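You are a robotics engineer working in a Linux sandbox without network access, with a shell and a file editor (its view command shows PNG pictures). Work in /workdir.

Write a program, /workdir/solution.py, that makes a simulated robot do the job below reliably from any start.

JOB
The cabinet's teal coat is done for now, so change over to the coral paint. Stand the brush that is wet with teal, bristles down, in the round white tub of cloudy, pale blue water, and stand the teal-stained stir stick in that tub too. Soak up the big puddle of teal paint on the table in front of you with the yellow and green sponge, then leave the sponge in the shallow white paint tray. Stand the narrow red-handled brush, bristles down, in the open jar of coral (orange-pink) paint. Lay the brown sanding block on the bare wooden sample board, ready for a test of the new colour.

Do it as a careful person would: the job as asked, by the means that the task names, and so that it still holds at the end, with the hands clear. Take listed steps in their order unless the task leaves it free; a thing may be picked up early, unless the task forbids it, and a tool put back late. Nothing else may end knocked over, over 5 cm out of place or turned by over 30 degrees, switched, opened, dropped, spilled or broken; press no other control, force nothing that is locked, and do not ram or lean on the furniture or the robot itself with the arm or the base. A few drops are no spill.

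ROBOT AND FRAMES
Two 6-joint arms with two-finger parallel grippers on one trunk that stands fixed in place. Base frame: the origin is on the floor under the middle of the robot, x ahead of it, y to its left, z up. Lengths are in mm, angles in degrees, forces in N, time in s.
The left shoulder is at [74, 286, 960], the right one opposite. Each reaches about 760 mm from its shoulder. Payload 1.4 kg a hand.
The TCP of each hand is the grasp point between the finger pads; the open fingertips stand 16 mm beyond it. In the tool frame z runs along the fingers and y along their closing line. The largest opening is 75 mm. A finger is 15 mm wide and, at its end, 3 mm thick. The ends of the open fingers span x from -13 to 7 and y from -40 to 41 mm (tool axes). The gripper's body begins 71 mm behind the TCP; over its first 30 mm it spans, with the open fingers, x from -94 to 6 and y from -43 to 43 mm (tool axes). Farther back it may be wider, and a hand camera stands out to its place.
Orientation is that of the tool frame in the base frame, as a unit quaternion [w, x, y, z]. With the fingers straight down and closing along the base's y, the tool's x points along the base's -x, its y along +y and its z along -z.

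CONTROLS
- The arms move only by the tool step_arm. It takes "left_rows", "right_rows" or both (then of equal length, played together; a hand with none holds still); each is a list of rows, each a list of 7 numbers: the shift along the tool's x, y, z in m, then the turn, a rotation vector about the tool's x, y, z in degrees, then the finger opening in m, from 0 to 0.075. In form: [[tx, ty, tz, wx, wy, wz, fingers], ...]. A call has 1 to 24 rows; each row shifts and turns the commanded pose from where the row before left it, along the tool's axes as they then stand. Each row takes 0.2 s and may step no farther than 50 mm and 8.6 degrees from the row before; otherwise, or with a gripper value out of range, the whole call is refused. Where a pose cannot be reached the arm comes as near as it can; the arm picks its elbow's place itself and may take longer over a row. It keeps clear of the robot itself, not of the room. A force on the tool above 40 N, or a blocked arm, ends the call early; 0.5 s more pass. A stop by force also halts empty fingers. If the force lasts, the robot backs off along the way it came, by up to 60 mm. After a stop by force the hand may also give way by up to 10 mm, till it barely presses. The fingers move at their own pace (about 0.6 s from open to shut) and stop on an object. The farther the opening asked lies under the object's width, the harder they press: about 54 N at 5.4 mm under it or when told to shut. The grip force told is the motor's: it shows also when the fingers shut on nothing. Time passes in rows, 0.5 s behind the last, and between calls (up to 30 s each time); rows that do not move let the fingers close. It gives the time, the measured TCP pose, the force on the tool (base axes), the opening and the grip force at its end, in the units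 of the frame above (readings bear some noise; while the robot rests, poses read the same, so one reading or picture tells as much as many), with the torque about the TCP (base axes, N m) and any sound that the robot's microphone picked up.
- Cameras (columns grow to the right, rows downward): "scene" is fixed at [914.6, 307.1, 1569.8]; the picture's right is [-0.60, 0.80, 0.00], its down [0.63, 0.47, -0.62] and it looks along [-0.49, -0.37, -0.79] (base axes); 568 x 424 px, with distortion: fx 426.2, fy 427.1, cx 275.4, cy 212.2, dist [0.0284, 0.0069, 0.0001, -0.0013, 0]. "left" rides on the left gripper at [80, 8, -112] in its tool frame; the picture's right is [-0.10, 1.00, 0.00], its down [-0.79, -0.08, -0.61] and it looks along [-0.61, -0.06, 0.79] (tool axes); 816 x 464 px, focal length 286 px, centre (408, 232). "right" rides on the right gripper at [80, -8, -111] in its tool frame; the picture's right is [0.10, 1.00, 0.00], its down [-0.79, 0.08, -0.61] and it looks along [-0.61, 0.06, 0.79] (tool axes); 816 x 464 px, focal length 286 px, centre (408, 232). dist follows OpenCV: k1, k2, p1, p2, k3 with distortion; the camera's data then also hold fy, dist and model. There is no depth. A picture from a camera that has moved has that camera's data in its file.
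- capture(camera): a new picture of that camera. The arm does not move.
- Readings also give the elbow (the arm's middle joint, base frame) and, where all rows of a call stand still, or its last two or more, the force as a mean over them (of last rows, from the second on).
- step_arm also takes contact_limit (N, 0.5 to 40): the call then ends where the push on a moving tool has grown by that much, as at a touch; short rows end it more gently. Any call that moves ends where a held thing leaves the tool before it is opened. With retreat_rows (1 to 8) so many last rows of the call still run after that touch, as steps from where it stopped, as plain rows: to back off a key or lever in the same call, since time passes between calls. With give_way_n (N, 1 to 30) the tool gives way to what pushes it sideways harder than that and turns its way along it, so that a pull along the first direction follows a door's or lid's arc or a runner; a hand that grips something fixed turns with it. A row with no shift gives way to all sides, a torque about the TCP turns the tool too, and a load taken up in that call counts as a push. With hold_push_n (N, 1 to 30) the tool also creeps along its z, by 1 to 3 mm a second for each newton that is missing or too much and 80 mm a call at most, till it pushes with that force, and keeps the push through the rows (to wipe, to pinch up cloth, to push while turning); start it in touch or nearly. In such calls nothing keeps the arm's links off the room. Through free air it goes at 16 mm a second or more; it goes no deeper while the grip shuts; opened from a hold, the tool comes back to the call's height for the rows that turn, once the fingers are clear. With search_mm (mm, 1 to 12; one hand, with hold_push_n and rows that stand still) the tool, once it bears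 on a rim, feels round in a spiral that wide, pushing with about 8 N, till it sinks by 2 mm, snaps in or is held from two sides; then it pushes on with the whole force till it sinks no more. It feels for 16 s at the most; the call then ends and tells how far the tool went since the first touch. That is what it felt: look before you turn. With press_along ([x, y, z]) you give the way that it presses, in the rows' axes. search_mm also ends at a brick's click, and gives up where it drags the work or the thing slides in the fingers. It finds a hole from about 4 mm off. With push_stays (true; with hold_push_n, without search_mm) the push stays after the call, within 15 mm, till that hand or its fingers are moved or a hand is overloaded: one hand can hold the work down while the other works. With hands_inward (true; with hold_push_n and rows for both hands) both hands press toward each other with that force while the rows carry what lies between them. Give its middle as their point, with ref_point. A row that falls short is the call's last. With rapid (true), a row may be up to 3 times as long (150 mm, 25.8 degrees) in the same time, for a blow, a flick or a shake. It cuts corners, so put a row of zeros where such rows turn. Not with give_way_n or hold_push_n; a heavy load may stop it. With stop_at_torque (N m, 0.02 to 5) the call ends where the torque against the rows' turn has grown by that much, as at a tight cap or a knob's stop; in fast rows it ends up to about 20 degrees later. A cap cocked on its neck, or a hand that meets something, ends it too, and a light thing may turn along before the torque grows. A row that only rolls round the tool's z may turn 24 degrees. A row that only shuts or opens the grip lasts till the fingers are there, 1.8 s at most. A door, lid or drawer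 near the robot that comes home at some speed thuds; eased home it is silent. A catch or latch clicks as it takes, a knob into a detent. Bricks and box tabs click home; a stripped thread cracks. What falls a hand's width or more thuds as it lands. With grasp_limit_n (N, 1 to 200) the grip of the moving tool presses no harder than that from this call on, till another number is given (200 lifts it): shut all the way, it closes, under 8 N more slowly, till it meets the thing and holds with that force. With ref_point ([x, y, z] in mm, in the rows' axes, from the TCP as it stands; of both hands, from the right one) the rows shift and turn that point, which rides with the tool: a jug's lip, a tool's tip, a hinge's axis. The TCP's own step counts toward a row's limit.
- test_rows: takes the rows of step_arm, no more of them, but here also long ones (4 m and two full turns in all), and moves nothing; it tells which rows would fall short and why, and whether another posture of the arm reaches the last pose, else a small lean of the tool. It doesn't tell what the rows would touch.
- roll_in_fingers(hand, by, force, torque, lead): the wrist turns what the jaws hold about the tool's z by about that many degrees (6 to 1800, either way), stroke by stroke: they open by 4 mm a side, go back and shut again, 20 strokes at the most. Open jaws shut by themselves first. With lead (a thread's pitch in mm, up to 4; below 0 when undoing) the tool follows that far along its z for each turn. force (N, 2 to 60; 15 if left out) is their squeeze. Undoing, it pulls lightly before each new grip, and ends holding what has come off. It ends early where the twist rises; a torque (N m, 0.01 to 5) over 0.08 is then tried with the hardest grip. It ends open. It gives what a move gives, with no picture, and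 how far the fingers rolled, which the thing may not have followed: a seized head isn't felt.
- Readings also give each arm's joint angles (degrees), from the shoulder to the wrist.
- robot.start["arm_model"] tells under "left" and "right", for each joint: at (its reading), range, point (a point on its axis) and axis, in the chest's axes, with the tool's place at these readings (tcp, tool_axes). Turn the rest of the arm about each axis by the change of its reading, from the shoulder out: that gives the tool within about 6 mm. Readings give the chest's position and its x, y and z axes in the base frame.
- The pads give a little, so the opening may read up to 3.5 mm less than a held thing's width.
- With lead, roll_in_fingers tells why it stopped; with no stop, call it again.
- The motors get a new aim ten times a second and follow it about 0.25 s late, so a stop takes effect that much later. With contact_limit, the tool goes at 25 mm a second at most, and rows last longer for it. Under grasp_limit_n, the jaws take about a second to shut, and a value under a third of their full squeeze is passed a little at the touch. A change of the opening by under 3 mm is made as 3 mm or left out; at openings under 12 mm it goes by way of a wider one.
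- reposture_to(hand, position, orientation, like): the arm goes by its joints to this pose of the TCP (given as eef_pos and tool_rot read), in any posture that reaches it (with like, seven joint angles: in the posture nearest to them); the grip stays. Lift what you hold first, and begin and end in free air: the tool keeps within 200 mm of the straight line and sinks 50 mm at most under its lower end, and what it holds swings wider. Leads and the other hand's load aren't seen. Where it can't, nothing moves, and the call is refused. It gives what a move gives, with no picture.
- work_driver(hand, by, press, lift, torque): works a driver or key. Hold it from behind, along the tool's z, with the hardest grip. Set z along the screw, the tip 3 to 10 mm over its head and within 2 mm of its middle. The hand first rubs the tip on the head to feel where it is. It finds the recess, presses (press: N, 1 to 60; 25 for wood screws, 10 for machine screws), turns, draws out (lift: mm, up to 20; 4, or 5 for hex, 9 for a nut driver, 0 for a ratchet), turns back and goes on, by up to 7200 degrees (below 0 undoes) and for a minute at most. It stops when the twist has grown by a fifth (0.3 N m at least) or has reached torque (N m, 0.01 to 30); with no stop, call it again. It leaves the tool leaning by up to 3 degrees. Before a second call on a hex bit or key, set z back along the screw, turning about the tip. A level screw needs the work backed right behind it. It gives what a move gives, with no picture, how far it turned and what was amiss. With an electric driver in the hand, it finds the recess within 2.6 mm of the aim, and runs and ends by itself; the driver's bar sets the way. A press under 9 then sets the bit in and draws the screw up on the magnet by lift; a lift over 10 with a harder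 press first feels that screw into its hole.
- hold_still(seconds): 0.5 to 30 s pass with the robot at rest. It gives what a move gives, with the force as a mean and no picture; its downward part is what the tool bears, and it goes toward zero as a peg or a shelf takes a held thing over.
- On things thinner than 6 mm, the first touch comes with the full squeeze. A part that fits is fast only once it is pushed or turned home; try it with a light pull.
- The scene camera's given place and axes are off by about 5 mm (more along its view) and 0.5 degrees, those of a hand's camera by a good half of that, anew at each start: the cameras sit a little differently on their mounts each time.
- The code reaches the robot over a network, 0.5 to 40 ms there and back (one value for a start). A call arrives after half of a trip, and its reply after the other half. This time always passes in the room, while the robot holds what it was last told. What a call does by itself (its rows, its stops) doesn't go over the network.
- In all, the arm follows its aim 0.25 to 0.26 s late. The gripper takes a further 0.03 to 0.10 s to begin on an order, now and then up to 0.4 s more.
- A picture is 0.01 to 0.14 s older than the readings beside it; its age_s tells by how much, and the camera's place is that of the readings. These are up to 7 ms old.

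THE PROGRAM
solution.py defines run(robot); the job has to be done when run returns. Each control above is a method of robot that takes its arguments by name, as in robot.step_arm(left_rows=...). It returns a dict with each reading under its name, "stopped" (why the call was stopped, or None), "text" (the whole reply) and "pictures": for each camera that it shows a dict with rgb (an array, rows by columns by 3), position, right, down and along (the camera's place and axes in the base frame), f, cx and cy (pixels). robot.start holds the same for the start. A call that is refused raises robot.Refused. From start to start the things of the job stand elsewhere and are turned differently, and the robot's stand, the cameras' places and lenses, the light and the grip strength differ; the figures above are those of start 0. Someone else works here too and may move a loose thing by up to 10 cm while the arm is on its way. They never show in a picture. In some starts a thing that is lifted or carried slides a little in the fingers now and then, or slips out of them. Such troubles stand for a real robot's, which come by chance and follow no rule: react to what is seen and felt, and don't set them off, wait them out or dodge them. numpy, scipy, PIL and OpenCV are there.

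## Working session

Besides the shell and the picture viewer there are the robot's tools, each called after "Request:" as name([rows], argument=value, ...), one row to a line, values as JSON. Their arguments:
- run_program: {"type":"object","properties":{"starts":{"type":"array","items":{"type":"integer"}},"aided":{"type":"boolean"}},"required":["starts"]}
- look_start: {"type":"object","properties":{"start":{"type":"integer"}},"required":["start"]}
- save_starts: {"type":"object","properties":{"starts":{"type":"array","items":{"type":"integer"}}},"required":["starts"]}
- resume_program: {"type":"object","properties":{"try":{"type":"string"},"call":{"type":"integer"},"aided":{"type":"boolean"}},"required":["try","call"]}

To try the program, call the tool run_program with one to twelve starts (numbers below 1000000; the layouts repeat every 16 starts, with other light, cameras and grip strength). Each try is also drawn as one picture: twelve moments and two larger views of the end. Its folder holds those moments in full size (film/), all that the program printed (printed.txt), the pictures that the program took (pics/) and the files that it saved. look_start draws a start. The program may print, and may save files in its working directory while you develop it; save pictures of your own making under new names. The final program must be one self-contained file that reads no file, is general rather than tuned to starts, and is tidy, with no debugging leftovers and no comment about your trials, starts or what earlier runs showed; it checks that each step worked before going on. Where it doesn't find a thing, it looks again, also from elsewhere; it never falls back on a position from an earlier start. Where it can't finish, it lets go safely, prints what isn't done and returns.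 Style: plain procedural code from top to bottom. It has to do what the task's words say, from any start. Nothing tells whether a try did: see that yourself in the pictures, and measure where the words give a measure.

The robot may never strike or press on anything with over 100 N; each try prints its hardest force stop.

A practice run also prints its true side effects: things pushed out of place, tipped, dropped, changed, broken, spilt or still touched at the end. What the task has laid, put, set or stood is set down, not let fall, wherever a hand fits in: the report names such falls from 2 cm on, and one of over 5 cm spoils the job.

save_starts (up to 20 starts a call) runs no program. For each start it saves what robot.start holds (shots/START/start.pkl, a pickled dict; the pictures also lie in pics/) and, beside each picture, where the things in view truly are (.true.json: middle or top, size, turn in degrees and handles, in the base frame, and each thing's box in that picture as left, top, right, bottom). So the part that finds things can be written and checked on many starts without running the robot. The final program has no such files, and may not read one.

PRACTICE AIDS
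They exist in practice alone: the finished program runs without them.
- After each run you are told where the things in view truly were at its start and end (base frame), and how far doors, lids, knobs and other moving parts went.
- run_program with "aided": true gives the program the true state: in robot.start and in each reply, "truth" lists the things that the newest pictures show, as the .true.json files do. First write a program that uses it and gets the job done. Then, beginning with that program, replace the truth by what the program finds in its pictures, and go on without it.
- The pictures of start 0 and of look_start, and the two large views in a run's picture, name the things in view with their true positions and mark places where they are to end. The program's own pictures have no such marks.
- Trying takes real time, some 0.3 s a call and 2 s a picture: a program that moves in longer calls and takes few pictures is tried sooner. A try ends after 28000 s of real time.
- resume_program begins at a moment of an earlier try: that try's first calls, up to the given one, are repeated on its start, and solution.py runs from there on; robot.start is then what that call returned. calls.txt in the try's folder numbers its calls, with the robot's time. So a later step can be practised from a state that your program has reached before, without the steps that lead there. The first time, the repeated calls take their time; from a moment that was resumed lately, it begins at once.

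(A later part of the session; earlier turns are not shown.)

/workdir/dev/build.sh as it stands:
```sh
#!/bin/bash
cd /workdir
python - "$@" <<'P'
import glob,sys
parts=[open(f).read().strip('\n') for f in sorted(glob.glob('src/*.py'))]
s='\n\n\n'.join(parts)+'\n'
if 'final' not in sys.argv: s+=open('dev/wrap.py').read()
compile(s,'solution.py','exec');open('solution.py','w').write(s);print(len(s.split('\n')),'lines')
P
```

```bash
cd /workdir; cat src/e_plan.py src/f_motion.py
```

```text
# ---------------------------------------------------------------- clearance

# balls (x, y, z, radius) that fill the hand; a finger's y counts from its inner face
FINGER_BALLS = np.array([[1, 1.5, 13.5, 2.5], [-6, 2, 7, 3], [1, 3, 3, 3.5], [-14, 4, -4, 4.5], [0, 4, -9, 5],
                         [-24, 6, -20, 6.5], [-2, 6, -22, 7], [-38, 8, -38, 9], [-4, 9, -38, 10],
                         [-82, 8, -62, 9], [-58, 8, -58, 10], [-30, 8, -58, 10], [3, 8, -58, 12], [4, 21, -55, 9]])
BODY_BALLS = np.array([[-76, -25, -89, 21], [-76, 25, -89, 21], [-12, -25, -89, 21], [-12, 25, -89, 21],
                       [-44, 0, -120, 45], [-44, 0, -178, 45], [10, 0, -125, 20], [45, 0, -125, 20],
                       [88, -6, -120, 23], [88, 6, -120, 23]])
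TIPS, BODY = np.r_[0:4, 14:18], slice(2 * len(FINGER_BALLS), None)
MAP_X, MAP_Y = np.arange(150, 950, 5.0), np.arange(-650, 650, 5.0)


def arm_balls(hand, q, opening):
    """Balls that fill the fingers, the hand and the arm, in the base frame."""
    points, R = arm_links(hand, q)
    finger = FINGER_BALLS + [0, opening / 2, 0, 0]
    local = np.vstack([finger, finger * [1, -1, 1, 1], BODY_BALLS])
    motor = points[3] + turn(Z, q[0]) @ turn(Y, q[1:4].sum()) @ [-5, 0, 62]
    arm = np.vstack([np.linspace(points[0], points[1], 5)[2:], np.linspace(points[1], points[2], 6)[1:], motor])
    return np.vstack([np.c_[carry((points[4], R), local[:, :3]), local[:, 3]], np.c_[arm, np.full(len(arm), 45)]])


def thing_balls(name, pose):
    """Balls along a long thing, or round the edges of a squat one."""
    length, width, height = SIZE[name]
    radius = min(height / 2, 6)
    if name in LONG:
        along = np.linspace(radius - length / 2, length / 2 - radius, 14)
        aside = np.where(along > 0, width, min(width, 24)) / 2 - radius
        local = np.vstack([np.c_[along, side * aside, np.full(14, height / 2)] for side in (1, -1)])
    else:
        local = np.array(list(itertools.product(np.linspace(6 - length / 2, length / 2 - 6, 5),
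                                                np.linspace(6 - width / 2, width / 2 - 6, 4), (6, height - 6))))
    return np.c_[carry(pose, local), np.full(len(local), radius)]


def swept(balls, shifts):
    """The balls along a way that goes through these shifts and ends where they are."""
    stops = np.vstack([shifts, np.zeros(3)])
    stops = np.vstack([stops, (stops[1:] + stops[:-1]) / 2])
    return (balls + np.c_[stops, np.zeros(len(stops))][:, None]).reshape(-1, 4)


def gap(balls, poses):
    """The least distance of the balls from the things and from the robot's trunk."""
    points, radii = balls[:, :3], balls[:, 3]
    trunk = np.hypot(np.maximum(points[:, 0] - 125, 0), np.maximum(points[:, 2] - 960, 0))
    return (np.min([trunk] + [distance_to(name, pose, points) for name, pose in poses.items()], 0) - radii).min()


def table_gap(balls):
    return (balls[:, 2] - balls[:, 3]).min() - TABLE


def clutter_gap(world, balls):
    """The least distance of the balls from whatever else is on the table."""
    pixels = (balls[None, :, :2] - [MAP_X[0], MAP_Y[0]]) / 5
    aside = sample(world["clutter"], np.clip(pixels, 0, [len(MAP_X) - 1, len(MAP_Y) - 1]))[0]
    return (np.hypot(aside, np.maximum(balls[:, 2] - TABLE - 55, 0)) - balls[:, 3]).min()


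def obstacles(world, *besides):
    return {name: pose_of(world, name) for name, where in world["where"].items()
            if name not in besides and where not in SIDE}


def joint_cost(world, hand, tool):
    """Grows as the pose nears the joints' limits; infinite beyond them."""
    q = joints_for(hand, tool)
    q = q - joint_errors(hand, q, world["mean"])
    margins = np.minimum(q - JOINT_LOW, JOINT_HIGH - q)
    return 3 * np.exp(-margins / [5, 5, 8, 5, 5, 5]).sum() if margins.min() > 1 else np.inf


def room_cost(world, hand, tool, opening, poses, shifts):
    """Grows as the arm, coming by way of these shifts, nears anything or a pose that has failed; infinite at touch."""
    balls = arm_balls(hand, joints_for(hand, tool), opening)
    body = swept(balls[BODY], shifts)
    fine = min(gap(swept(balls, shifts), poses), table_gap(np.delete(balls, TIPS, 0)) + 4)
    wide = min(gap(body, poses), table_gap(body))
    if fine < 0.5 or wide < 4:
        return np.inf
    failed = sum(np.exp(-(np.linalg.norm((snag[0] - tool[0])[:2]) / 35)**2 - (apart(snag, tool)[1] / 15)**2)
                 for snag in world["snags"])
    crowded = 5 * np.exp(-fine / 4) + 5 * np.exp(-wide / 10) + 2 * np.exp(-max(clutter_gap(world, body), 0) / 10)
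    return crowded + 2 * failed


def cheapest(options, further_cost):
    """The cheapest of the options (cost so far, item), as (cost, item); further costs are worked out as needed."""
    best = (np.inf, None)
    for cost, item in sorted(options, key=lambda option: option[0]):
        if cost >= best[0]:
            break
        best = min(best, (cost + further_cost(item), item), key=lambda option: option[0])
    return best


# ---------------------------------------------------------------- grasps and goals

GRIP_WIDTH = {WET: 25, STICK: 18, NARROW: 16, SPONGE: 60, BLOCK: 62}
SQUEEZE = {WET: 200, STICK: 200, NARROW: 200, SPONGE: 8, BLOCK: 200}
# costs, and places of the tip on the vessel's floor from the far wall (-1) to the wall that it leans to (1):
# brushes slide until they lean right across, and the stick goes in beside the brush
FOOTINGS = {WET: ((0, -1), (1.2, -0.5), (3, 0)), STICK: ((0, 0.75), (0.3, 0.55)), NARROW: ((0, -1), (2.5, -0.6))}


def tool_turn(facing, pitch):
    return turn(Z, facing) @ turn(Y, pitch) @ TOOL_AXES


def release_opening(name):
    return min(GRIP_WIDTH[name] + 24.0, 75.0)


def grasps(name):
    """Ways to hold a thing, as (cost, pose of the tool in the thing's frame)."""
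    if name in LONG:
        usual = {WET: -50, STICK: -55, NARROW: -35}[name]
        ways = [(abs(pitch - 95) / 25 + (facing == 0) + abs(shift) / 15, facing, pitch, 0, usual + shift)
                for facing in (180, 0) for pitch in (50, 62, 75, 90, 102, 112) for shift in (0, 15, -15, -28, 32)]
    else:
        ends = (0, 12, 24, -12) if name == SPONGE else (0, 18, 34, -18)
        ways = [(abs(pitch - 90) / 45 + abs(end) / 30 + abs(roll) / 4, facing, pitch, roll, -end * heading(facing)[0])
                for facing in (0, 180) for pitch in (105, 90, 75, 62, 52, 46, 41) for end in ends
                for roll in (0, 9, -9, 16, -16)]
    found = []
    for cost, facing, pitch, roll, along in ways:
        R = turn(X, roll) @ tool_turn(facing, pitch)
        tip = (FINGER_BALLS[:4, :3] @ R[2] - FINGER_BALLS[:4, 3]).min() - GRIP_WIDTH[name] / 2 * abs(R[2, 1])
        height = (0 if name in LONG else 7 - abs(roll) / 4) - tip
        found.append((cost, (np.array([along, (height - SIZE[name][2] / 2) * R[2, 1] / -R[1, 1], height]), R)))
    return found


def squared(grasp):
    """The grasp once the fingers have turned the thing square to their faces."""
    closing = grasp[1][:, 1] * np.sign(grasp[1][1, 1])
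    return grasp[0] * [1, 0, 1], Rotation.align_vectors([Y], [closing])[0].as_matrix() @ grasp[1]


def approach(world, name, goal, target):
    """Shifts from the goal to where the thing waits above it, and to where it is just short of touching."""
    if target not in ROUND:
        return np.outer([50, 20], Z)
    out = (tip_of(name, goal) - pose_of(world, target)[0]) * [1, 1, 0]
    entry = out * (0.15 if name == STICK else -1) + (SIZE[target][2] - 6) * Z
    return np.array([entry + 30 * Z, entry])


def crowding(world, name, goal):
    """How much a standing thing's handle will be in the arms' way during the later steps."""
    later = list(STEPS)[list(STEPS).index(name) + 1:]
    places = [pose_of(world, other)[0] for other in {*later, *map(STEPS.get, later)} - {STEPS[name]}
              if other in world["where"]]
    if SPONGE in later and len(world["puddle"]):
        places.append(world["puddle"].mean(0))
    end, cost = carry(goal, -SIZE[name][0] / 2 * X), 0.0
    for place in places:
        lane = place + np.outer((0, 70, 140), unit(arm_base("left" if place[1] > 0 else "right") - place))
        cost += 4 * np.exp(-np.linalg.norm((lane - end)[:, :2], axis=1).min() / 50)
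    return cost


def stand_goals(world, name, vessel):
    """Poses of a long thing on the vessel's floor, leaning to its rim, as (cost, pose)."""
    (floor_radius, rim_radius, floor), middle = VESSEL[vessel], pose_of(world, vessel)[0]
    _, width, height = SIZE[name]
    others, found = obstacles(world, name, vessel), []
    for (cost, footing), toward in itertools.product(FOOTINGS[name], range(0, 360, 15)):
        for spin in range(0, 180, 30):
            across, along = np.abs(turn(Z, spin)[:2, :2]) @ [width / 2, height / 2]
            out = footing * (np.sqrt(floor_radius**2 - across**2) - 0.8 * along - 3)
            way = np.array([SIZE[vessel][2] - floor - 0.5 * along, rim_radius - 3 - out])
            lean = bearing(way) - np.degrees(np.arcsin(min(along, 12) / np.linalg.norm(way)))
            tip = middle + out * heading(toward) + (floor + along * np.sin(np.radians(lean))) * Z
            goal = leaning(name, tip, (toward, lean, spin))
            if spin == 0:
                in_the_way = crowding(world, name, goal)
            room = gap(swept(thing_balls(name, goal), approach(world, name, goal, vessel)), others)
            total = cost + in_the_way + 0.8 * np.sin(np.radians(spin)) + 6 * np.exp(-room / 4)
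            if room > 0:
                found += [(total, goal), (total, leaning(name, tip, (toward, lean, spin + 180)))]
    return found


def lay_goals(world, name, support):
    """Poses of a squat thing flat on the support and within its edges, as (cost, pose)."""
    base, (length, width, _) = pose_of(world, support), SIZE[name]
    room = np.array(SIZE[support][:2]) / 2 - (14 if support == TRAY else 0)
    found = []
    for yaw, x, y in itertools.product(range(0, 360, 10), (-30, -15, 0, 15, 30), (-10, 0, 10)):
        R = turn(Z, yaw)
        over = (np.abs([x, y]) + np.abs(R[:2, :2]) @ [length / 2, width / 2] - room).max()
        if over < (0 if support == TRAY else 18):
            cost = np.hypot(x, y) / 40 + np.exp(over / 10)
            found.append((cost, chain(base, (np.array([x, y, SUPPORT[support]]), R))))
    return found


def goals_for(world, name):
    return (stand_goals if name in LONG else lay_goals)(world, name, STEPS[name])


def best_goal(world, hand, name, grasp, goals, target):
    """The goal that is easiest to reach with this grasp, as (cost, pose of the thing)."""
    poses = obstacles(world, name)

    def further_cost(goal):
        tool = chain(goal, grasp)
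        cost = joint_cost(world, hand, tool)
        if cost < np.inf:
            shifts = approach(world, name, goal, target)
            cost += 0.3 * joint_cost(world, hand, shifted(tool, shifts[0]))
        return cost if cost == np.inf else cost + room_cost(world, hand, tool, release_opening(name), poses, shifts)

    return cheapest(goals, further_cost)


def best_entry(world, hand, name, tool, poses):
    """The best opening with which to come down round a thing, as (cost, opening)."""
    cost = joint_cost(world, hand, tool)
    if cost < np.inf:
        cost += 0.3 * joint_cost(world, hand, shifted(tool, 70 * Z))
    spare = ((0, 26), (0.7, 18), (1.8, 12)) if name in LONG else ((0, 15),)
    options = [(cost + extra, min(GRIP_WIDTH[name] + more, 75.0)) for extra, more in spare]
    return cheapest(options, lambda opening: room_cost(world, hand, tool, opening, poses, np.outer([90, 30], Z)))


def best_way(world, name, goals, target, besides=()):
    """The best hand and grasp to take a thing from where it lies to one of the goals, as (cost, (hand, grasp))."""
    pose, poses = pose_of(world, name), obstacles(world, name, *besides)
    least = min((cost for cost, _ in goals), default=np.inf)
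    options = [(least + cost + best_entry(world, hand, name, chain(pose, grasp), poses)[0], (hand, grasp))
               for hand in SIDE for cost, grasp in grasps(name)]
    return cheapest(options, lambda way: best_goal(world, way[0], name, squared(way[1]), goals, target)[0] - least)


def spare_goals(world, name):
    """Free places on the table, as (cost, pose); the cost tells how hard the thing's own step is from there."""
    goals = goals_for(world, name) if STEPS[name] in world["where"] else []
    ways = [(cost + min(best_goal(world, hand, name, grasp, goals, STEPS[name])[0], 20), hand, grasp)
            for hand in SIDE for cost, grasp in grasps(name) if cost < 0.85]
    poses, (low, high), here, found = obstacles(world, name), world["area"], pose_of(world, name)[0], []
    for place in itertools.product(np.arange(low[0] + 20, 620, 30), np.arange(low[1], high[1], 40), range(0, 360, 30)):
        goal = lying(place)
        balls = thing_balls(name, goal)
        paint = np.linalg.norm(world["puddle"][::9, None, :2] - balls[:, :2], axis=2).min(initial=999)
        room = min(gap(balls, poses), clutter_gap(world, balls), paint)
        if room > 22 and (balls[:, :2] > low - [15, 60]).all():
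            onward = min(cost + min(joint_cost(world, hand, chain(goal, grasp)), 20) for cost, hand, grasp in ways)
            found.append((onward + 6 * np.exp(-room / 20) + np.linalg.norm(goal[0] - here) / 300, goal))
    return sorted(found, key=lambda option: option[0])[:150]


def plan(world, name):
    """What to move next for this thing's step, as (thing, target, goals, (hand, grasp)).

    That is the thing itself to its target, or else a neighbour out of the way or the thing to a handier place."""
    goals = goals_for(world, name)
    cost, way = best_way(world, name, goals, STEPS[name])
    options = [(cost, (name, STEPS[name], goals, way))]
    if cost > 7:
        balls = thing_balls(name, pose_of(world, name))
        for other, pose in obstacles(world, name).items():
            if other in STEPS and world["where"][other] == TOP and gap(balls, {other: pose}) < 45:
                freed = best_way(world, name, goals, STEPS[name], [other])[0] + 2
                if freed < cost:
                    places = spare_goals(world, other)
                    effort, way = best_way(world, other, places, TOP)
                    options.append((freed + max(effort - 10, 0), (other, TOP, places, way)))
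    if min(cost for cost, _ in options) > 9:
        places = spare_goals(world, name)
        effort, way = best_way(world, name, places, TOP)
        options.append((effort + 2, (name, TOP, places, way)))
    return cheapest(options, lambda _: 0)[1]
# ---------------------------------------------------------------- moving

# how far each joint trails its command while it turns
FRICTION = np.array([0.2, 0.7, 0.55, 0.42, 0.4, 0.3])


class Setback(Exception):
    """Something didn't go as planned, and the step has to be taken up anew."""


def play(world, hand, poses, **options):
    """Commands the poses, as the arm reads them."""
    arm, rows = world[hand], []
    for pose in poses:
        start, count = arm["aim"], int(max(apart(arm["aim"], pose) / (49, 8.4))) + 1
        for k in range(count):
            step = between(start, pose, (k + 1) / count)
            shift, R = chain(inverse(arm["aim"]), step)
            rows.append(np.r_[shift / 1000, turn_vector(R), arm["grip"] / 1000].tolist())
            arm["aim"] = step
    for first in range(0, len(rows), 24):
        reply = world["reply"] = world["robot"].step_arm(**{hand + "_rows": rows[first:first + 24]}, **options)
        name, trouble = held_by(world, hand), reply["stopped"]
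        if name and (reply[hand + "_opening"] < 0.45 * GRIP_WIDTH[name] or "left the tool" in (trouble or "")):
            forget(world, name)
            trouble = f"the {name} slipped out of the fingers"
        if trouble or "out of reach" in reply["text"]:
            arm["aim"], arm["lead"] = read_pose(reply, hand), np.zeros(6)
            raise Setback(trouble or "a pose was out of reach")


def command_for(world, hand, q):
    wanted = q - joint_errors(hand, q, world["mean"]) + world[hand]["lead"]
    return forward(hand, np.clip(wanted, JOINT_LOW + 0.8, JOINT_HIGH - 0.8))


def follow(world, hand, path, rest):
    """Goes through these true joint angles, leading each joint by its friction, and rests for some rows."""
    arm, q, poses = world[hand], true_joints(world, hand), []
    keep = np.exp(-np.abs(path[-1] - q).max() / 40)
    fade(world, (hand, "play"), keep, np.sqrt(1 - keep**2) * np.array(PARTS[hand, "play"]))
    for before, after in zip([q, *path], path):
        arm["lead"] = np.clip(arm["lead"] + 4 * (after - before), -FRICTION, FRICTION)
        poses.append(command_for(world, hand, after))
    play(world, hand, poses + poses[-1:] * rest)


def within_limits(world, hand, tool):
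    errors = joint_errors(hand, joints_for(hand, tool), world["mean"])
    return np.clip(joints_for(hand, tool, JOINT_LOW[2] + errors[2]), JOINT_LOW + errors, JOINT_HIGH + errors)


def eased(count):
    """Shares of a way that begin and end gently."""
    return (1 - np.cos(np.linspace(0, np.pi, count + 1)[1:])) / 2


def line(world, hand, *stops, step=12.0):
    """Moves the tool straight to each of these poses in turn."""
    path = []
    for start, end in zip([true_tool(world, hand), *stops], stops):
        bend = np.abs(within_limits(world, hand, end) - within_limits(world, hand, start)).max()
        count = int(max(*apart(start, end) / (step, 4), bend / 2.5)) + 2
        path += [within_limits(world, hand, between(start, end, share)) for share in eased(count)]
    follow(world, hand, path, 2)


def settle(world, hand, tool, tries=3):
    """Corrects the command until the tool rests at the pose. Gives the distance that is left."""
    arm, q = world[hand], within_limits(world, hand, tool)
    for _ in range(tries):
        if (apart(true_tool(world, hand), tool) < (1.5, 0.8)).all():
            break
        error = q - true_joints(world, hand)
        lead = np.where(arm["lead"] * error > 0, arm["lead"] + 0.8 * error,
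                        np.clip(arm["lead"] + 3 * error, -FRICTION, FRICTION))
        arm["lead"] = np.clip(lead, -FRICTION - 1.2, FRICTION + 1.2)
        play(world, hand, [command_for(world, hand, q)] * 2)
    return apart(true_tool(world, hand), tool)[0]


def set_grip(world, hand, opening, **options):
    world[hand]["grip"] = opening
    play(world, hand, [world[hand]["aim"]] * 2, **options)
    return world["reply"][hand + "_opening"]


def joint_path(hand, stops):
    """Rows of joint angles from the first of the stops through the others; it slows down where each call ends."""
    rows = [max(*apart(forward(hand, a), forward(hand, b)) / (26, 5), np.abs(b - a).max() / 5) + 1e-3
            for a, b in zip(stops, stops[1:])]
    way = np.r_[0, np.cumsum(rows)]
    calls = int(way[-1] / 22) + 1
    shares = np.concatenate([(k + eased(24 if k < calls - 1 else int(way[-1] / calls) + 2)) / calls
                             for k in range(calls)])
    return np.array([np.interp(shares * way[-1], way, joint) for joint in np.transpose(stops)]).T


def travel(world, hand, tool):
    """Goes to the pose by the way that keeps best clear of everything, and a load over the table."""
    name, poses = held_by(world, hand), obstacles(world)
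    start, opening = true_tool(world, hand), max(world["reply"][hand + "_opening"], world[hand]["grip"])
    other = other_hand(hand)
    neighbour = arm_balls(other, true_joints(world, other), 75)[BODY]

    def risk(path):
        gaps = []
        for q in path[1:-1]:
            balls = arm_balls(hand, q, opening)
            if name:
                load = chain(forward(hand, q), anchored(world, name))
                balls = np.vstack([balls, thing_balls(name, load)])
                gaps.append(50 + 0.3 * (load[0][:2] - world["area"][0] + [0, 60]).min())
            spans = np.linalg.norm(balls[:, None, :3] - neighbour[:, :3], axis=2) - balls[:, 3:] - neighbour[:, 3]
            gaps.append(min(gap(balls, poses), table_gap(balls), spans.min() - 20, clutter_gap(world, balls) + 15))
        return 12 * np.exp(-np.clip(gaps, -60, None) / 12).sum()

    def raised(pose, up, back):
        return within_limits(world, hand, shifted(pose, up * Z + back * unit((arm_base(hand) - pose[0]) * [1, 1, 0])))

    detours = [(0, 0), (60, 0), (130, 0), (200, 0), (60, 110), (180, 110)]
    here, there = true_joints(world, hand), within_limits(world, hand, tool)
    paths = [joint_path(hand, [here, raised(start, *first), raised(tool, *last), there])
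             for first in detours for last in detours]
    follow(world, hand, list(cheapest([(0.1 * len(path), path) for path in paths], risk)[1]), 4)


def parking_place(hand):
    return np.array([230.0, 470.0 * SIDE[hand], 1000.0]), tool_turn(30 * SIDE[hand], 80)


def park(world, hand):
    """Takes an empty hand out of the way, to where its camera overlooks the table."""
    tool = parking_place(hand)
    if not held_by(world, hand) and apart(true_tool(world, hand), tool)[0] > 40:
        travel(world, hand, tool)
    if not held_by(world, hand) and world[hand]["grip"] < 75:
        set_grip(world, hand, 75.0)


def overlook(world, hand, point):
    """Takes the hand to where its camera sees the point beside the fingers, from a new side."""
    here, poses, options = true_tool(world, hand), obstacles(world), []
    for facing, pitch, aside in itertools.product(range(0, 360, 20), (95, 75, 55), (115, -115)):
        R = tool_turn(facing, pitch)
        tool = point - R @ [20, aside, 170], R
        if (tool[0][:2] > world["area"][0] - [0, 60]).all() or not held_by(world, hand):
            cost = apart(here, tool)[1] / 60 + 6 * (apart(here, tool)[0] < 80) + joint_cost(world, hand, tool)
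            options.append((cost + 6 * hidden(point[None], chain(tool, world[hand]["mount"]), poses, None)[0], tool))

    def further_cost(tool):
        hanging = np.array([[*tool[0], 55.0]])
        return room_cost(world, hand, tool, 75, poses, [0 * Z]) + 6 * np.exp(-gap(hanging, poses) / 15)

    tool = cheapest(options, further_cost)[1]
    if tool:
        travel(world, hand, tool)


def withdraw(world):
    """After a setback, lifts the hands clear and sets the arms' commands to where the arms are."""
    robot = world["robot"]
    for hand in SIDE:
        tool = true_tool(world, hand)
        if apart(tool, parking_place(hand))[0] < 40:
            continue
        world["snags"].append(tool)
        try:
            if not held_by(world, hand) and world[hand]["grip"] == 0:
                set_grip(world, hand, min(world["reply"][hand + "_opening"] + 20, 75.0))
            line(world, hand, shifted(tool, np.clip(TABLE + 260 - tool[0][2], 0, 90) * Z))
            position, R = read_pose(world["reply"], hand)
            world["reply"] = robot.reposture_to(
                hand=hand, position=position.tolist(), like=list(world["reply"][hand + "_joint angles"]),
                orientation=np.roll(Rotation.from_matrix(R).as_quat(), 1).tolist())
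            world[hand].update(aim=(position, R), lead=np.zeros(6))
        except (Setback, robot.Refused) as reason:
            print(f"the {hand} hand didn't get clear: {reason}")
```

```bash
cd /workdir; cat src/g_task.py
```

```text
# ---------------------------------------------------------------- finding the things

def unknown(world):
    return [name for name in THINGS if name not in world["where"]]


def covered(world, camera, points, margin):
    """Which points of the table are under, beside or behind one of the known things."""
    poses = all_poses(world)
    near = [distance_to(name, pose, points) < margin for name, pose in poses.items()]
    near += [np.linalg.norm(points - pose[0], axis=1) < SIZE[name][0] / 2 for name, pose in poses.items()
             if name in (*ROUND, TRAY)]
    return np.any(near, 0) | hidden(points, camera, poses, None)


def map_clutter(world):
    """From the last scene picture, notes how far each spot of the table is from anything but the things of the job."""
    view, camera = world["shots"][-1]
    grid = table_grid(MAP_X, MAP_Y, 12)
    pixels = project(view, camera, grid)
    light = sample(view["levels"], pixels)[..., 0]
    odd = (light > 0) & ((sample(view["grey"], pixels) < 0.3) | (light < 0.5)) & (grid[..., 0] > 400)
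    odd &= (sample(view["teal"], pixels) < 0.2) & ~covered(world, camera, grid.reshape(-1, 3), 20).reshape(odd.shape)
    odd = cv2.morphologyEx(np.uint8(odd), cv2.MORPH_OPEN, np.ones((3, 3)))
    world["clutter"] = 5 * cv2.distanceTransform(1 - odd, cv2.DIST_L2, 5)


def paint_in_view(world):
    """Points of the table, 2 mm apart, that are teal in the last picture."""
    view, camera = world["shots"][-1]
    grid = table_grid(np.arange(300, 720, 2.0), np.arange(-420, 300, 2.0))
    pixels = project(view, camera, grid)
    points = grid[(sample(view["teal"], pixels) > 0.5) & (sample(view["open"], pixels) > 0.9)]
    return points[~covered(world, camera, points, 9)]


def extend_puddle(world):
    """Adds what the last picture shows of the largest patch of paint to the puddle's outline."""
    points = np.vstack([world["puddle"], paint_in_view(world)])
    if len(points):
        crowd = (np.linalg.norm(points[::7, None] - points[::3], axis=2) < 35).sum(1)
        world["puddle"] = points[np.linalg.norm(points - points[::7][crowd.argmax()], axis=1) < 70]


def survey(world):
    """Finds the things, the puddle and the rest of what is on the table in the first pictures."""
    for source in ("scene", *SIDE, "scene"):
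        look(world, source, unknown(world), picture=world["robot"].start["pictures"][source])
    map_clutter(world)
    extend_puddle(world)
    places = np.array([pose[0][:2] for pose in all_poses(world).values()] + [(450, 0)])
    world["area"] = places.min(0), places.max(0)


def review(world):
    """Parks the arms and looks the table over with every camera."""
    for hand in SIDE:
        park(world, hand)
    for source in (*SIDE, "scene"):
        look(world, source, unknown(world))
        extend_puddle(world)
    map_clutter(world)


def locate(world, name, anywhere):
    """Looks for a thing from more and more places. True once a picture shows it."""
    if name in look(world, "scene", [name], anywhere):
        return True
    for hand in SIDE:
        park(world, hand)
    for source in ("scene", *SIDE):
        if name in look(world, source, [name], anywhere):
            return True
    spots = [np.array([520.0, y, TABLE]) for y in (-280, -80, 80, 280)]
    for spot in spots if anywhere else [middle_of(name, pose_of(world, name))] * 2:
        free = [hand for hand in SIDE if not held_by(world, hand)]
        hand = min(free, key=lambda side: np.linalg.norm(arm_base(side) - spot))
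        park(world, other_hand(hand))
        overlook(world, hand, spot)
        if name in look(world, hand, [name], anywhere):
            return True
    return False


def find(world, name):
    """Makes sure where a thing is: near its noted place, anywhere on the table, or else in its vessel."""
    if name in world["where"] and locate(world, name, False) or locate(world, name, True):
        return
    if world["where"].get(name) in ROUND:
        print(f"The {name} was stood in the {STEPS[name]} and lies nowhere else, but no picture shows it there.")
    elif not (name in LONG and STEPS[name] in world["where"] and search_standing(world, name)):
        forget(world, name)
        raise Setback(f"the {name} can't be found")


# ---------------------------------------------------------------- picking and placing

def take(world, hand, name, grasp):
    """Grips a lying thing and lifts it."""
    park(world, other_hand(hand))
    planned = pose_of(world, name)
    tool = chain(planned, grasp)
    up = unit(Z - tool[1][2, 1] * tool[1][:, 1])
    world[hand]["grip"] = 75.0
    travel(world, hand, shifted(tool, (SIZE[name][2] + 75) * up))
    for close in (False, True):
        fade(world, name, 1.0, FLAT / 5)
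        if not (name in look(world, hand, [name]) or name in look(world, "scene", [name]) or close):
            forget(world, name)
            raise Setback(f"the {name} isn't where it was")
        tool = chain(pose_of(world, name), grasp)
        opening = best_entry(world, hand, name, tool, obstacles(world, name))[1]
        if not opening or (apart(pose_of(world, name), planned) > (22, 8)).any():
            raise Setback(f"the {name} needs another grasp")
        world[hand]["grip"] = opening
        above = shifted(tool, (SIZE[name][2] + 10) * up)
        line(world, hand, above)
    settle(world, hand, above)
    low = shifted(tool, -2.0 * (name in LONG) * Z)
    line(world, hand, low, step=6)
    if settle(world, hand, low, 2) > 9:
        raise Setback(f"the fingers didn't get down beside the {name}")
    width = set_grip(world, hand, 0.0, grasp_limit_n=SQUEEZE[name])
    if not 0.6 * GRIP_WIDTH[name] < width < GRIP_WIDTH[name] + 8:
        raise Setback(f"the fingers didn't close on the {name}")
    gripping = true_tool(world, hand)
    note(world, name, hand, chain(gripping, inverse(squared(chain(inverse(pose_of(world, name)), gripping)))))
    world["lifted"].add(name)
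    world[hand]["slide"] = np.zeros(3)
    world[hand].pop("imprint", None)
    world["reply"] = world["robot"].hold_still(seconds=1.0)
    look(world, hand)
    line(world, hand, shifted(tool, 60 * Z))
    check_hold(world, hand)


def check_hold(world, hand, *wanted):
    """Sees how the thing lies in the fingers now, and whether the wanted things are still in their places."""
    missing = set(wanted) - look(world, hand)
    missing -= look(world, "scene", missing)
    if missing:
        look(world, other_hand(hand), missing)


def put(world, hand, target, goals):
    """Sets the held thing down at the best of the goals, and lets go."""
    name = held_by(world, hand)
    hold = anchored(world, name)
    goal = best_goal(world, hand, name, inverse(hold), goals, target)[1]
    if goal is None:
        raise Setback(f"the {name} can't be set down as it is held")
    shifts, watched = approach(world, name, goal, target), [target] if target != TOP else []
    bases = [pose_of(world, other) for other in watched]
    tool = chain(goal, inverse(hold))
    travel(world, hand, shifted(tool, shifts[0]))
    for shift in (shifts[1], 8 * unit(shifts[1])):
        check_hold(world, hand, *watched)
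        moves = [pose_of(world, other)[0] - base[0] for other, base in zip(watched, bases)]
        if any((apart(pose_of(world, other), base) > (18, 8)).any() for other, base in zip(watched, bases)):
            raise Setback(f"the {target} has moved")
        if (apart(anchored(world, name), hold) > (18, 7)).any():
            raise Setback(f"the {name} has slid in the fingers")
        tool = shifted(chain(goal, inverse(anchored(world, name))), sum(moves))
        line(world, hand, shifted(tool, shift))
        settle(world, hand, shifted(tool, shift), 2)
    line(world, hand, shifted(tool, -3 * Z), step=5)
    if target != TOP and apart(true_tool(world, hand), tool)[0] > 14:
        raise Setback(f"the {name} didn't get down to its place")
    pose = shifted(goal, sum(moves))
    if target == TOP:
        pose = lying([*pose[0][:2], bearing(pose[1][:, 0])])
    elif target in ROUND:
        pose = leaning(name, tip_of(name, pose) + 5 * Z, (bearing(-pose[1][:, 0]), 25 if name == STICK else 45, 0))
    note(world, name, target, pose)
    world["laid"].add((name, target))
    set_grip(world, hand, release_opening(name))
    away = -60 * tool[1][:, 2] if target in ROUND else 60 * Z
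    line(world, hand, shifted(tool, away))
    world["shots"] = []
    look(world, hand)
    look(world, "scene", [name])


def in_place(world, name):
    """Whether the thing, as last seen, stands in its vessel or lies on the support that it was set down on."""
    target = STEPS[name]
    if world["where"].get(name) != target or target not in world["where"]:
        return False
    if target in ROUND:
        tip = tip_of(name, anchored(world, name))
        return np.hypot(*tip[:2]) < SIZE[target][0] / 2 + 12 and tip[2] < SIZE[target][2] - 25
    return (name, target) in world["laid"] and support_under(name, pose_of(world, name), all_poses(world)) == target


# ---------------------------------------------------------------- soaking up the puddle

# so many points of paint, each 2 mm square, are no more than a few drops
TRACE = 20


def wiping_stops(world, hand, paint):
    """Tool poses that press the held sponge on the paint and then sweep it over all of it."""
    grasp, poses = inverse(anchored(world, SPONGE)), obstacles(world)

    def stop_cost(goal):
        room = gap(thing_balls(SPONGE, goal), poses)
        return best_goal(world, hand, SPONGE, grasp, [(5 * np.exp(-room / 4), goal)] if room > 2 else [], TOP)[0]

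    options = []
    for yaw in range(0, 360, 15):
        frame = lying([0, 0, yaw])
        local = carry(inverse(frame), paint)[:, :2]
        middle = (local.min(0) + local.max(0)) / 2
        sweep = np.maximum(np.ptp(local, axis=0) / 2 - np.array(SIZE[SPONGE][:2]) / 2 + 14, 5)
        stops, total = [], 0
        for corner in ((0, 0), (1, 1), (-1, 1), (-1, -1), (1, -1)):
            places = [middle + sweep * corner + shift for shift in itertools.product((0, 8, -8, 18, -18), repeat=2)]
            cost, goal = cheapest([(np.linalg.norm(place - places[0]) / 6, (carry(frame, [*place, 0]), frame[1]))
                                   for place in places], stop_cost)
            stops += [chain(goal, grasp)] if goal else []
            total += min(cost, 15)
        options.append((total if stops else np.inf, stops))
    return cheapest(options, lambda _: 0)[1]


def paint_left(world, hand, spot):
    """The teal points round the spot, in whichever of two pictures shows more of them."""
    overlook(world, hand, spot)
    found = []
    for source in (hand, "scene"):
        look(world, source)
        points = paint_in_view(world)
        found.append(points[np.linalg.norm(points - spot, axis=1) < 95])
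    return max(found, key=len)


def soak(world, hand):
    """Presses the held sponge on the puddle and wipes, until no more than a trace is seen."""
    for y in (-120, 0, -240, 120):
        if len(world["puddle"]) < TRACE:
            paint_left(world, hand, np.array([470.0, y, TABLE]))
            extend_puddle(world)
    paint = world["puddle"]
    while len(paint) >= TRACE and world["wipes"] < 6:
        stops = wiping_stops(world, hand, paint)
        world["wipes"] += 1
        if not stops:
            set_aside(world, hand)
            raise Setback("the sponge doesn't reach the puddle as it was held")
        travel(world, hand, shifted(stops[0], 40 * Z))
        hold = anchored(world, SPONGE)
        check_hold(world, hand)
        stops = [shifted(chain(chain(stop, hold), inverse(anchored(world, SPONGE))), -3 * Z) for stop in stops]
        line(world, hand, stops[0], step=6)
        world["reply"] = world["robot"].hold_still(seconds=2.5)
        line(world, hand, *stops[1:], *stops[1:2], stops[0], step=5)
        line(world, hand, shifted(stops[0], 50 * Z))
        paint = paint_left(world, hand, world["puddle"].mean(0))
        world["soaked"] = len(paint) < TRACE


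# ---------------------------------------------------------------- the job

def set_aside(world, hand):
    """Lays what the hand holds on a free part of the table; one end first, if it has swung too far to lie flat."""
    name, goals = held_by(world, hand), []
    for (cost, flat), tilt in itertools.product(spare_goals(world, name), range(-80, 81, 20)):
        goal = flat[0], flat[1] @ turn(Y, tilt)
        goals.append((cost + abs(tilt) / 2, shifted(goal, -table_gap(thing_balls(name, goal)) * Z)))
    put(world, hand, TOP, goals)


def advance(world, name):
    """Does the next part of one thing's step."""
    target = STEPS[name]
    for hand in SIDE:
        if held_by(world, hand) not in (name, None):
            set_aside(world, hand)
    if world["where"].get(name) not in SIDE:
        find(world, target)
        find(world, name)
        if in_place(world, name):
            return
        move = plan(world, name)
        if not move:
            raise Setback(f"no way was found to take the {name} to the {target}")
        thing, destination, goals, (hand, grasp) = move
        take(world, hand, thing, grasp)
        if destination == TOP:
            put(world, hand, TOP, goals)
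            return
    hand = world["where"][name]
    if name == SPONGE and not world["soaked"]:
        soak(world, hand)
    goals = goals_for(world, name)
    if best_goal(world, hand, name, inverse(anchored(world, name)), goals, target)[1] is None:
        set_aside(world, hand)
        return
    put(world, hand, target, goals)
    park(world, hand)
    look(world, hand)
    if name == STICK and in_place(world, WET):
        look(world, other_hand(hand), [WET])
    find(world, name)


def clear_hands(world):
    """Sets down whatever is still held, and parks the arms."""
    for hand in SIDE:
        if held_by(world, hand):
            set_aside(world, hand)
        park(world, hand)


def check_result(world):
    """Looks once more for every thing that should be in its place by now."""
    for source in SIDE:
        look(world, source)
    for name in STEPS:
        if in_place(world, name):
            find(world, name)


def attempt(world, action, *arguments):
    """True if the action ran through; after a setback the hands are lifted clear."""
    try:
        action(world, *arguments)
        return True
    except (Setback, world["robot"].Refused) as reason:
        print(f"Setback: {reason}")
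        withdraw(world)
        return False


def run(robot):
    world = new_world(robot)
    survey(world)
    attempt(world, review)
    for tries in (9, 4):
        for name in STEPS:
            world["snags"] = []
            for _ in range(tries):
                if not in_place(world, name):
                    attempt(world, advance, name)
        for _ in range(4):
            if attempt(world, clear_hands):
                attempt(world, check_result)
                break
        if all(in_place(world, name) for name in STEPS):
            break
    if not world["soaked"]:
        print("Not done: the puddle isn't soaked up.")
    for name, target in STEPS.items():
        if not in_place(world, name):
            print(f"Not done: the {name} isn't at the {target}.")
```

```bash
cd /workdir; cp -r src dev/src_v5; dev/build.sh; ls runs; free -m; df -h /workdir | tail -1
```

```text
1815 lines
002_start0
003_start1
003_start2
003_start3
003_start7
007_start3
008_start0
008_start1
008_start11
008_start12
008_start13
008_start14
008_start2
008_start4
008_start5
008_start6
008_start8
008_start9
009_start1
009_start10
010_start0
010_start1
010_start10
010_start14
011_start0
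012_start0
013_start0
014_start0
014_start1
014_start10
014_start14
014_start2
014_start3
015_start13
015_start18
015_start20
015_start21
015_start22
015_start23
015_start24
015_start25
015_start26
015_start27
015_start28
015_start31
               total        used        free      shared  buff/cache   available
Mem:            3984         340        3359          13         512        3644
Swap:              0           0           0
/dev/vda        252G  5.9G   76G   8% /
```

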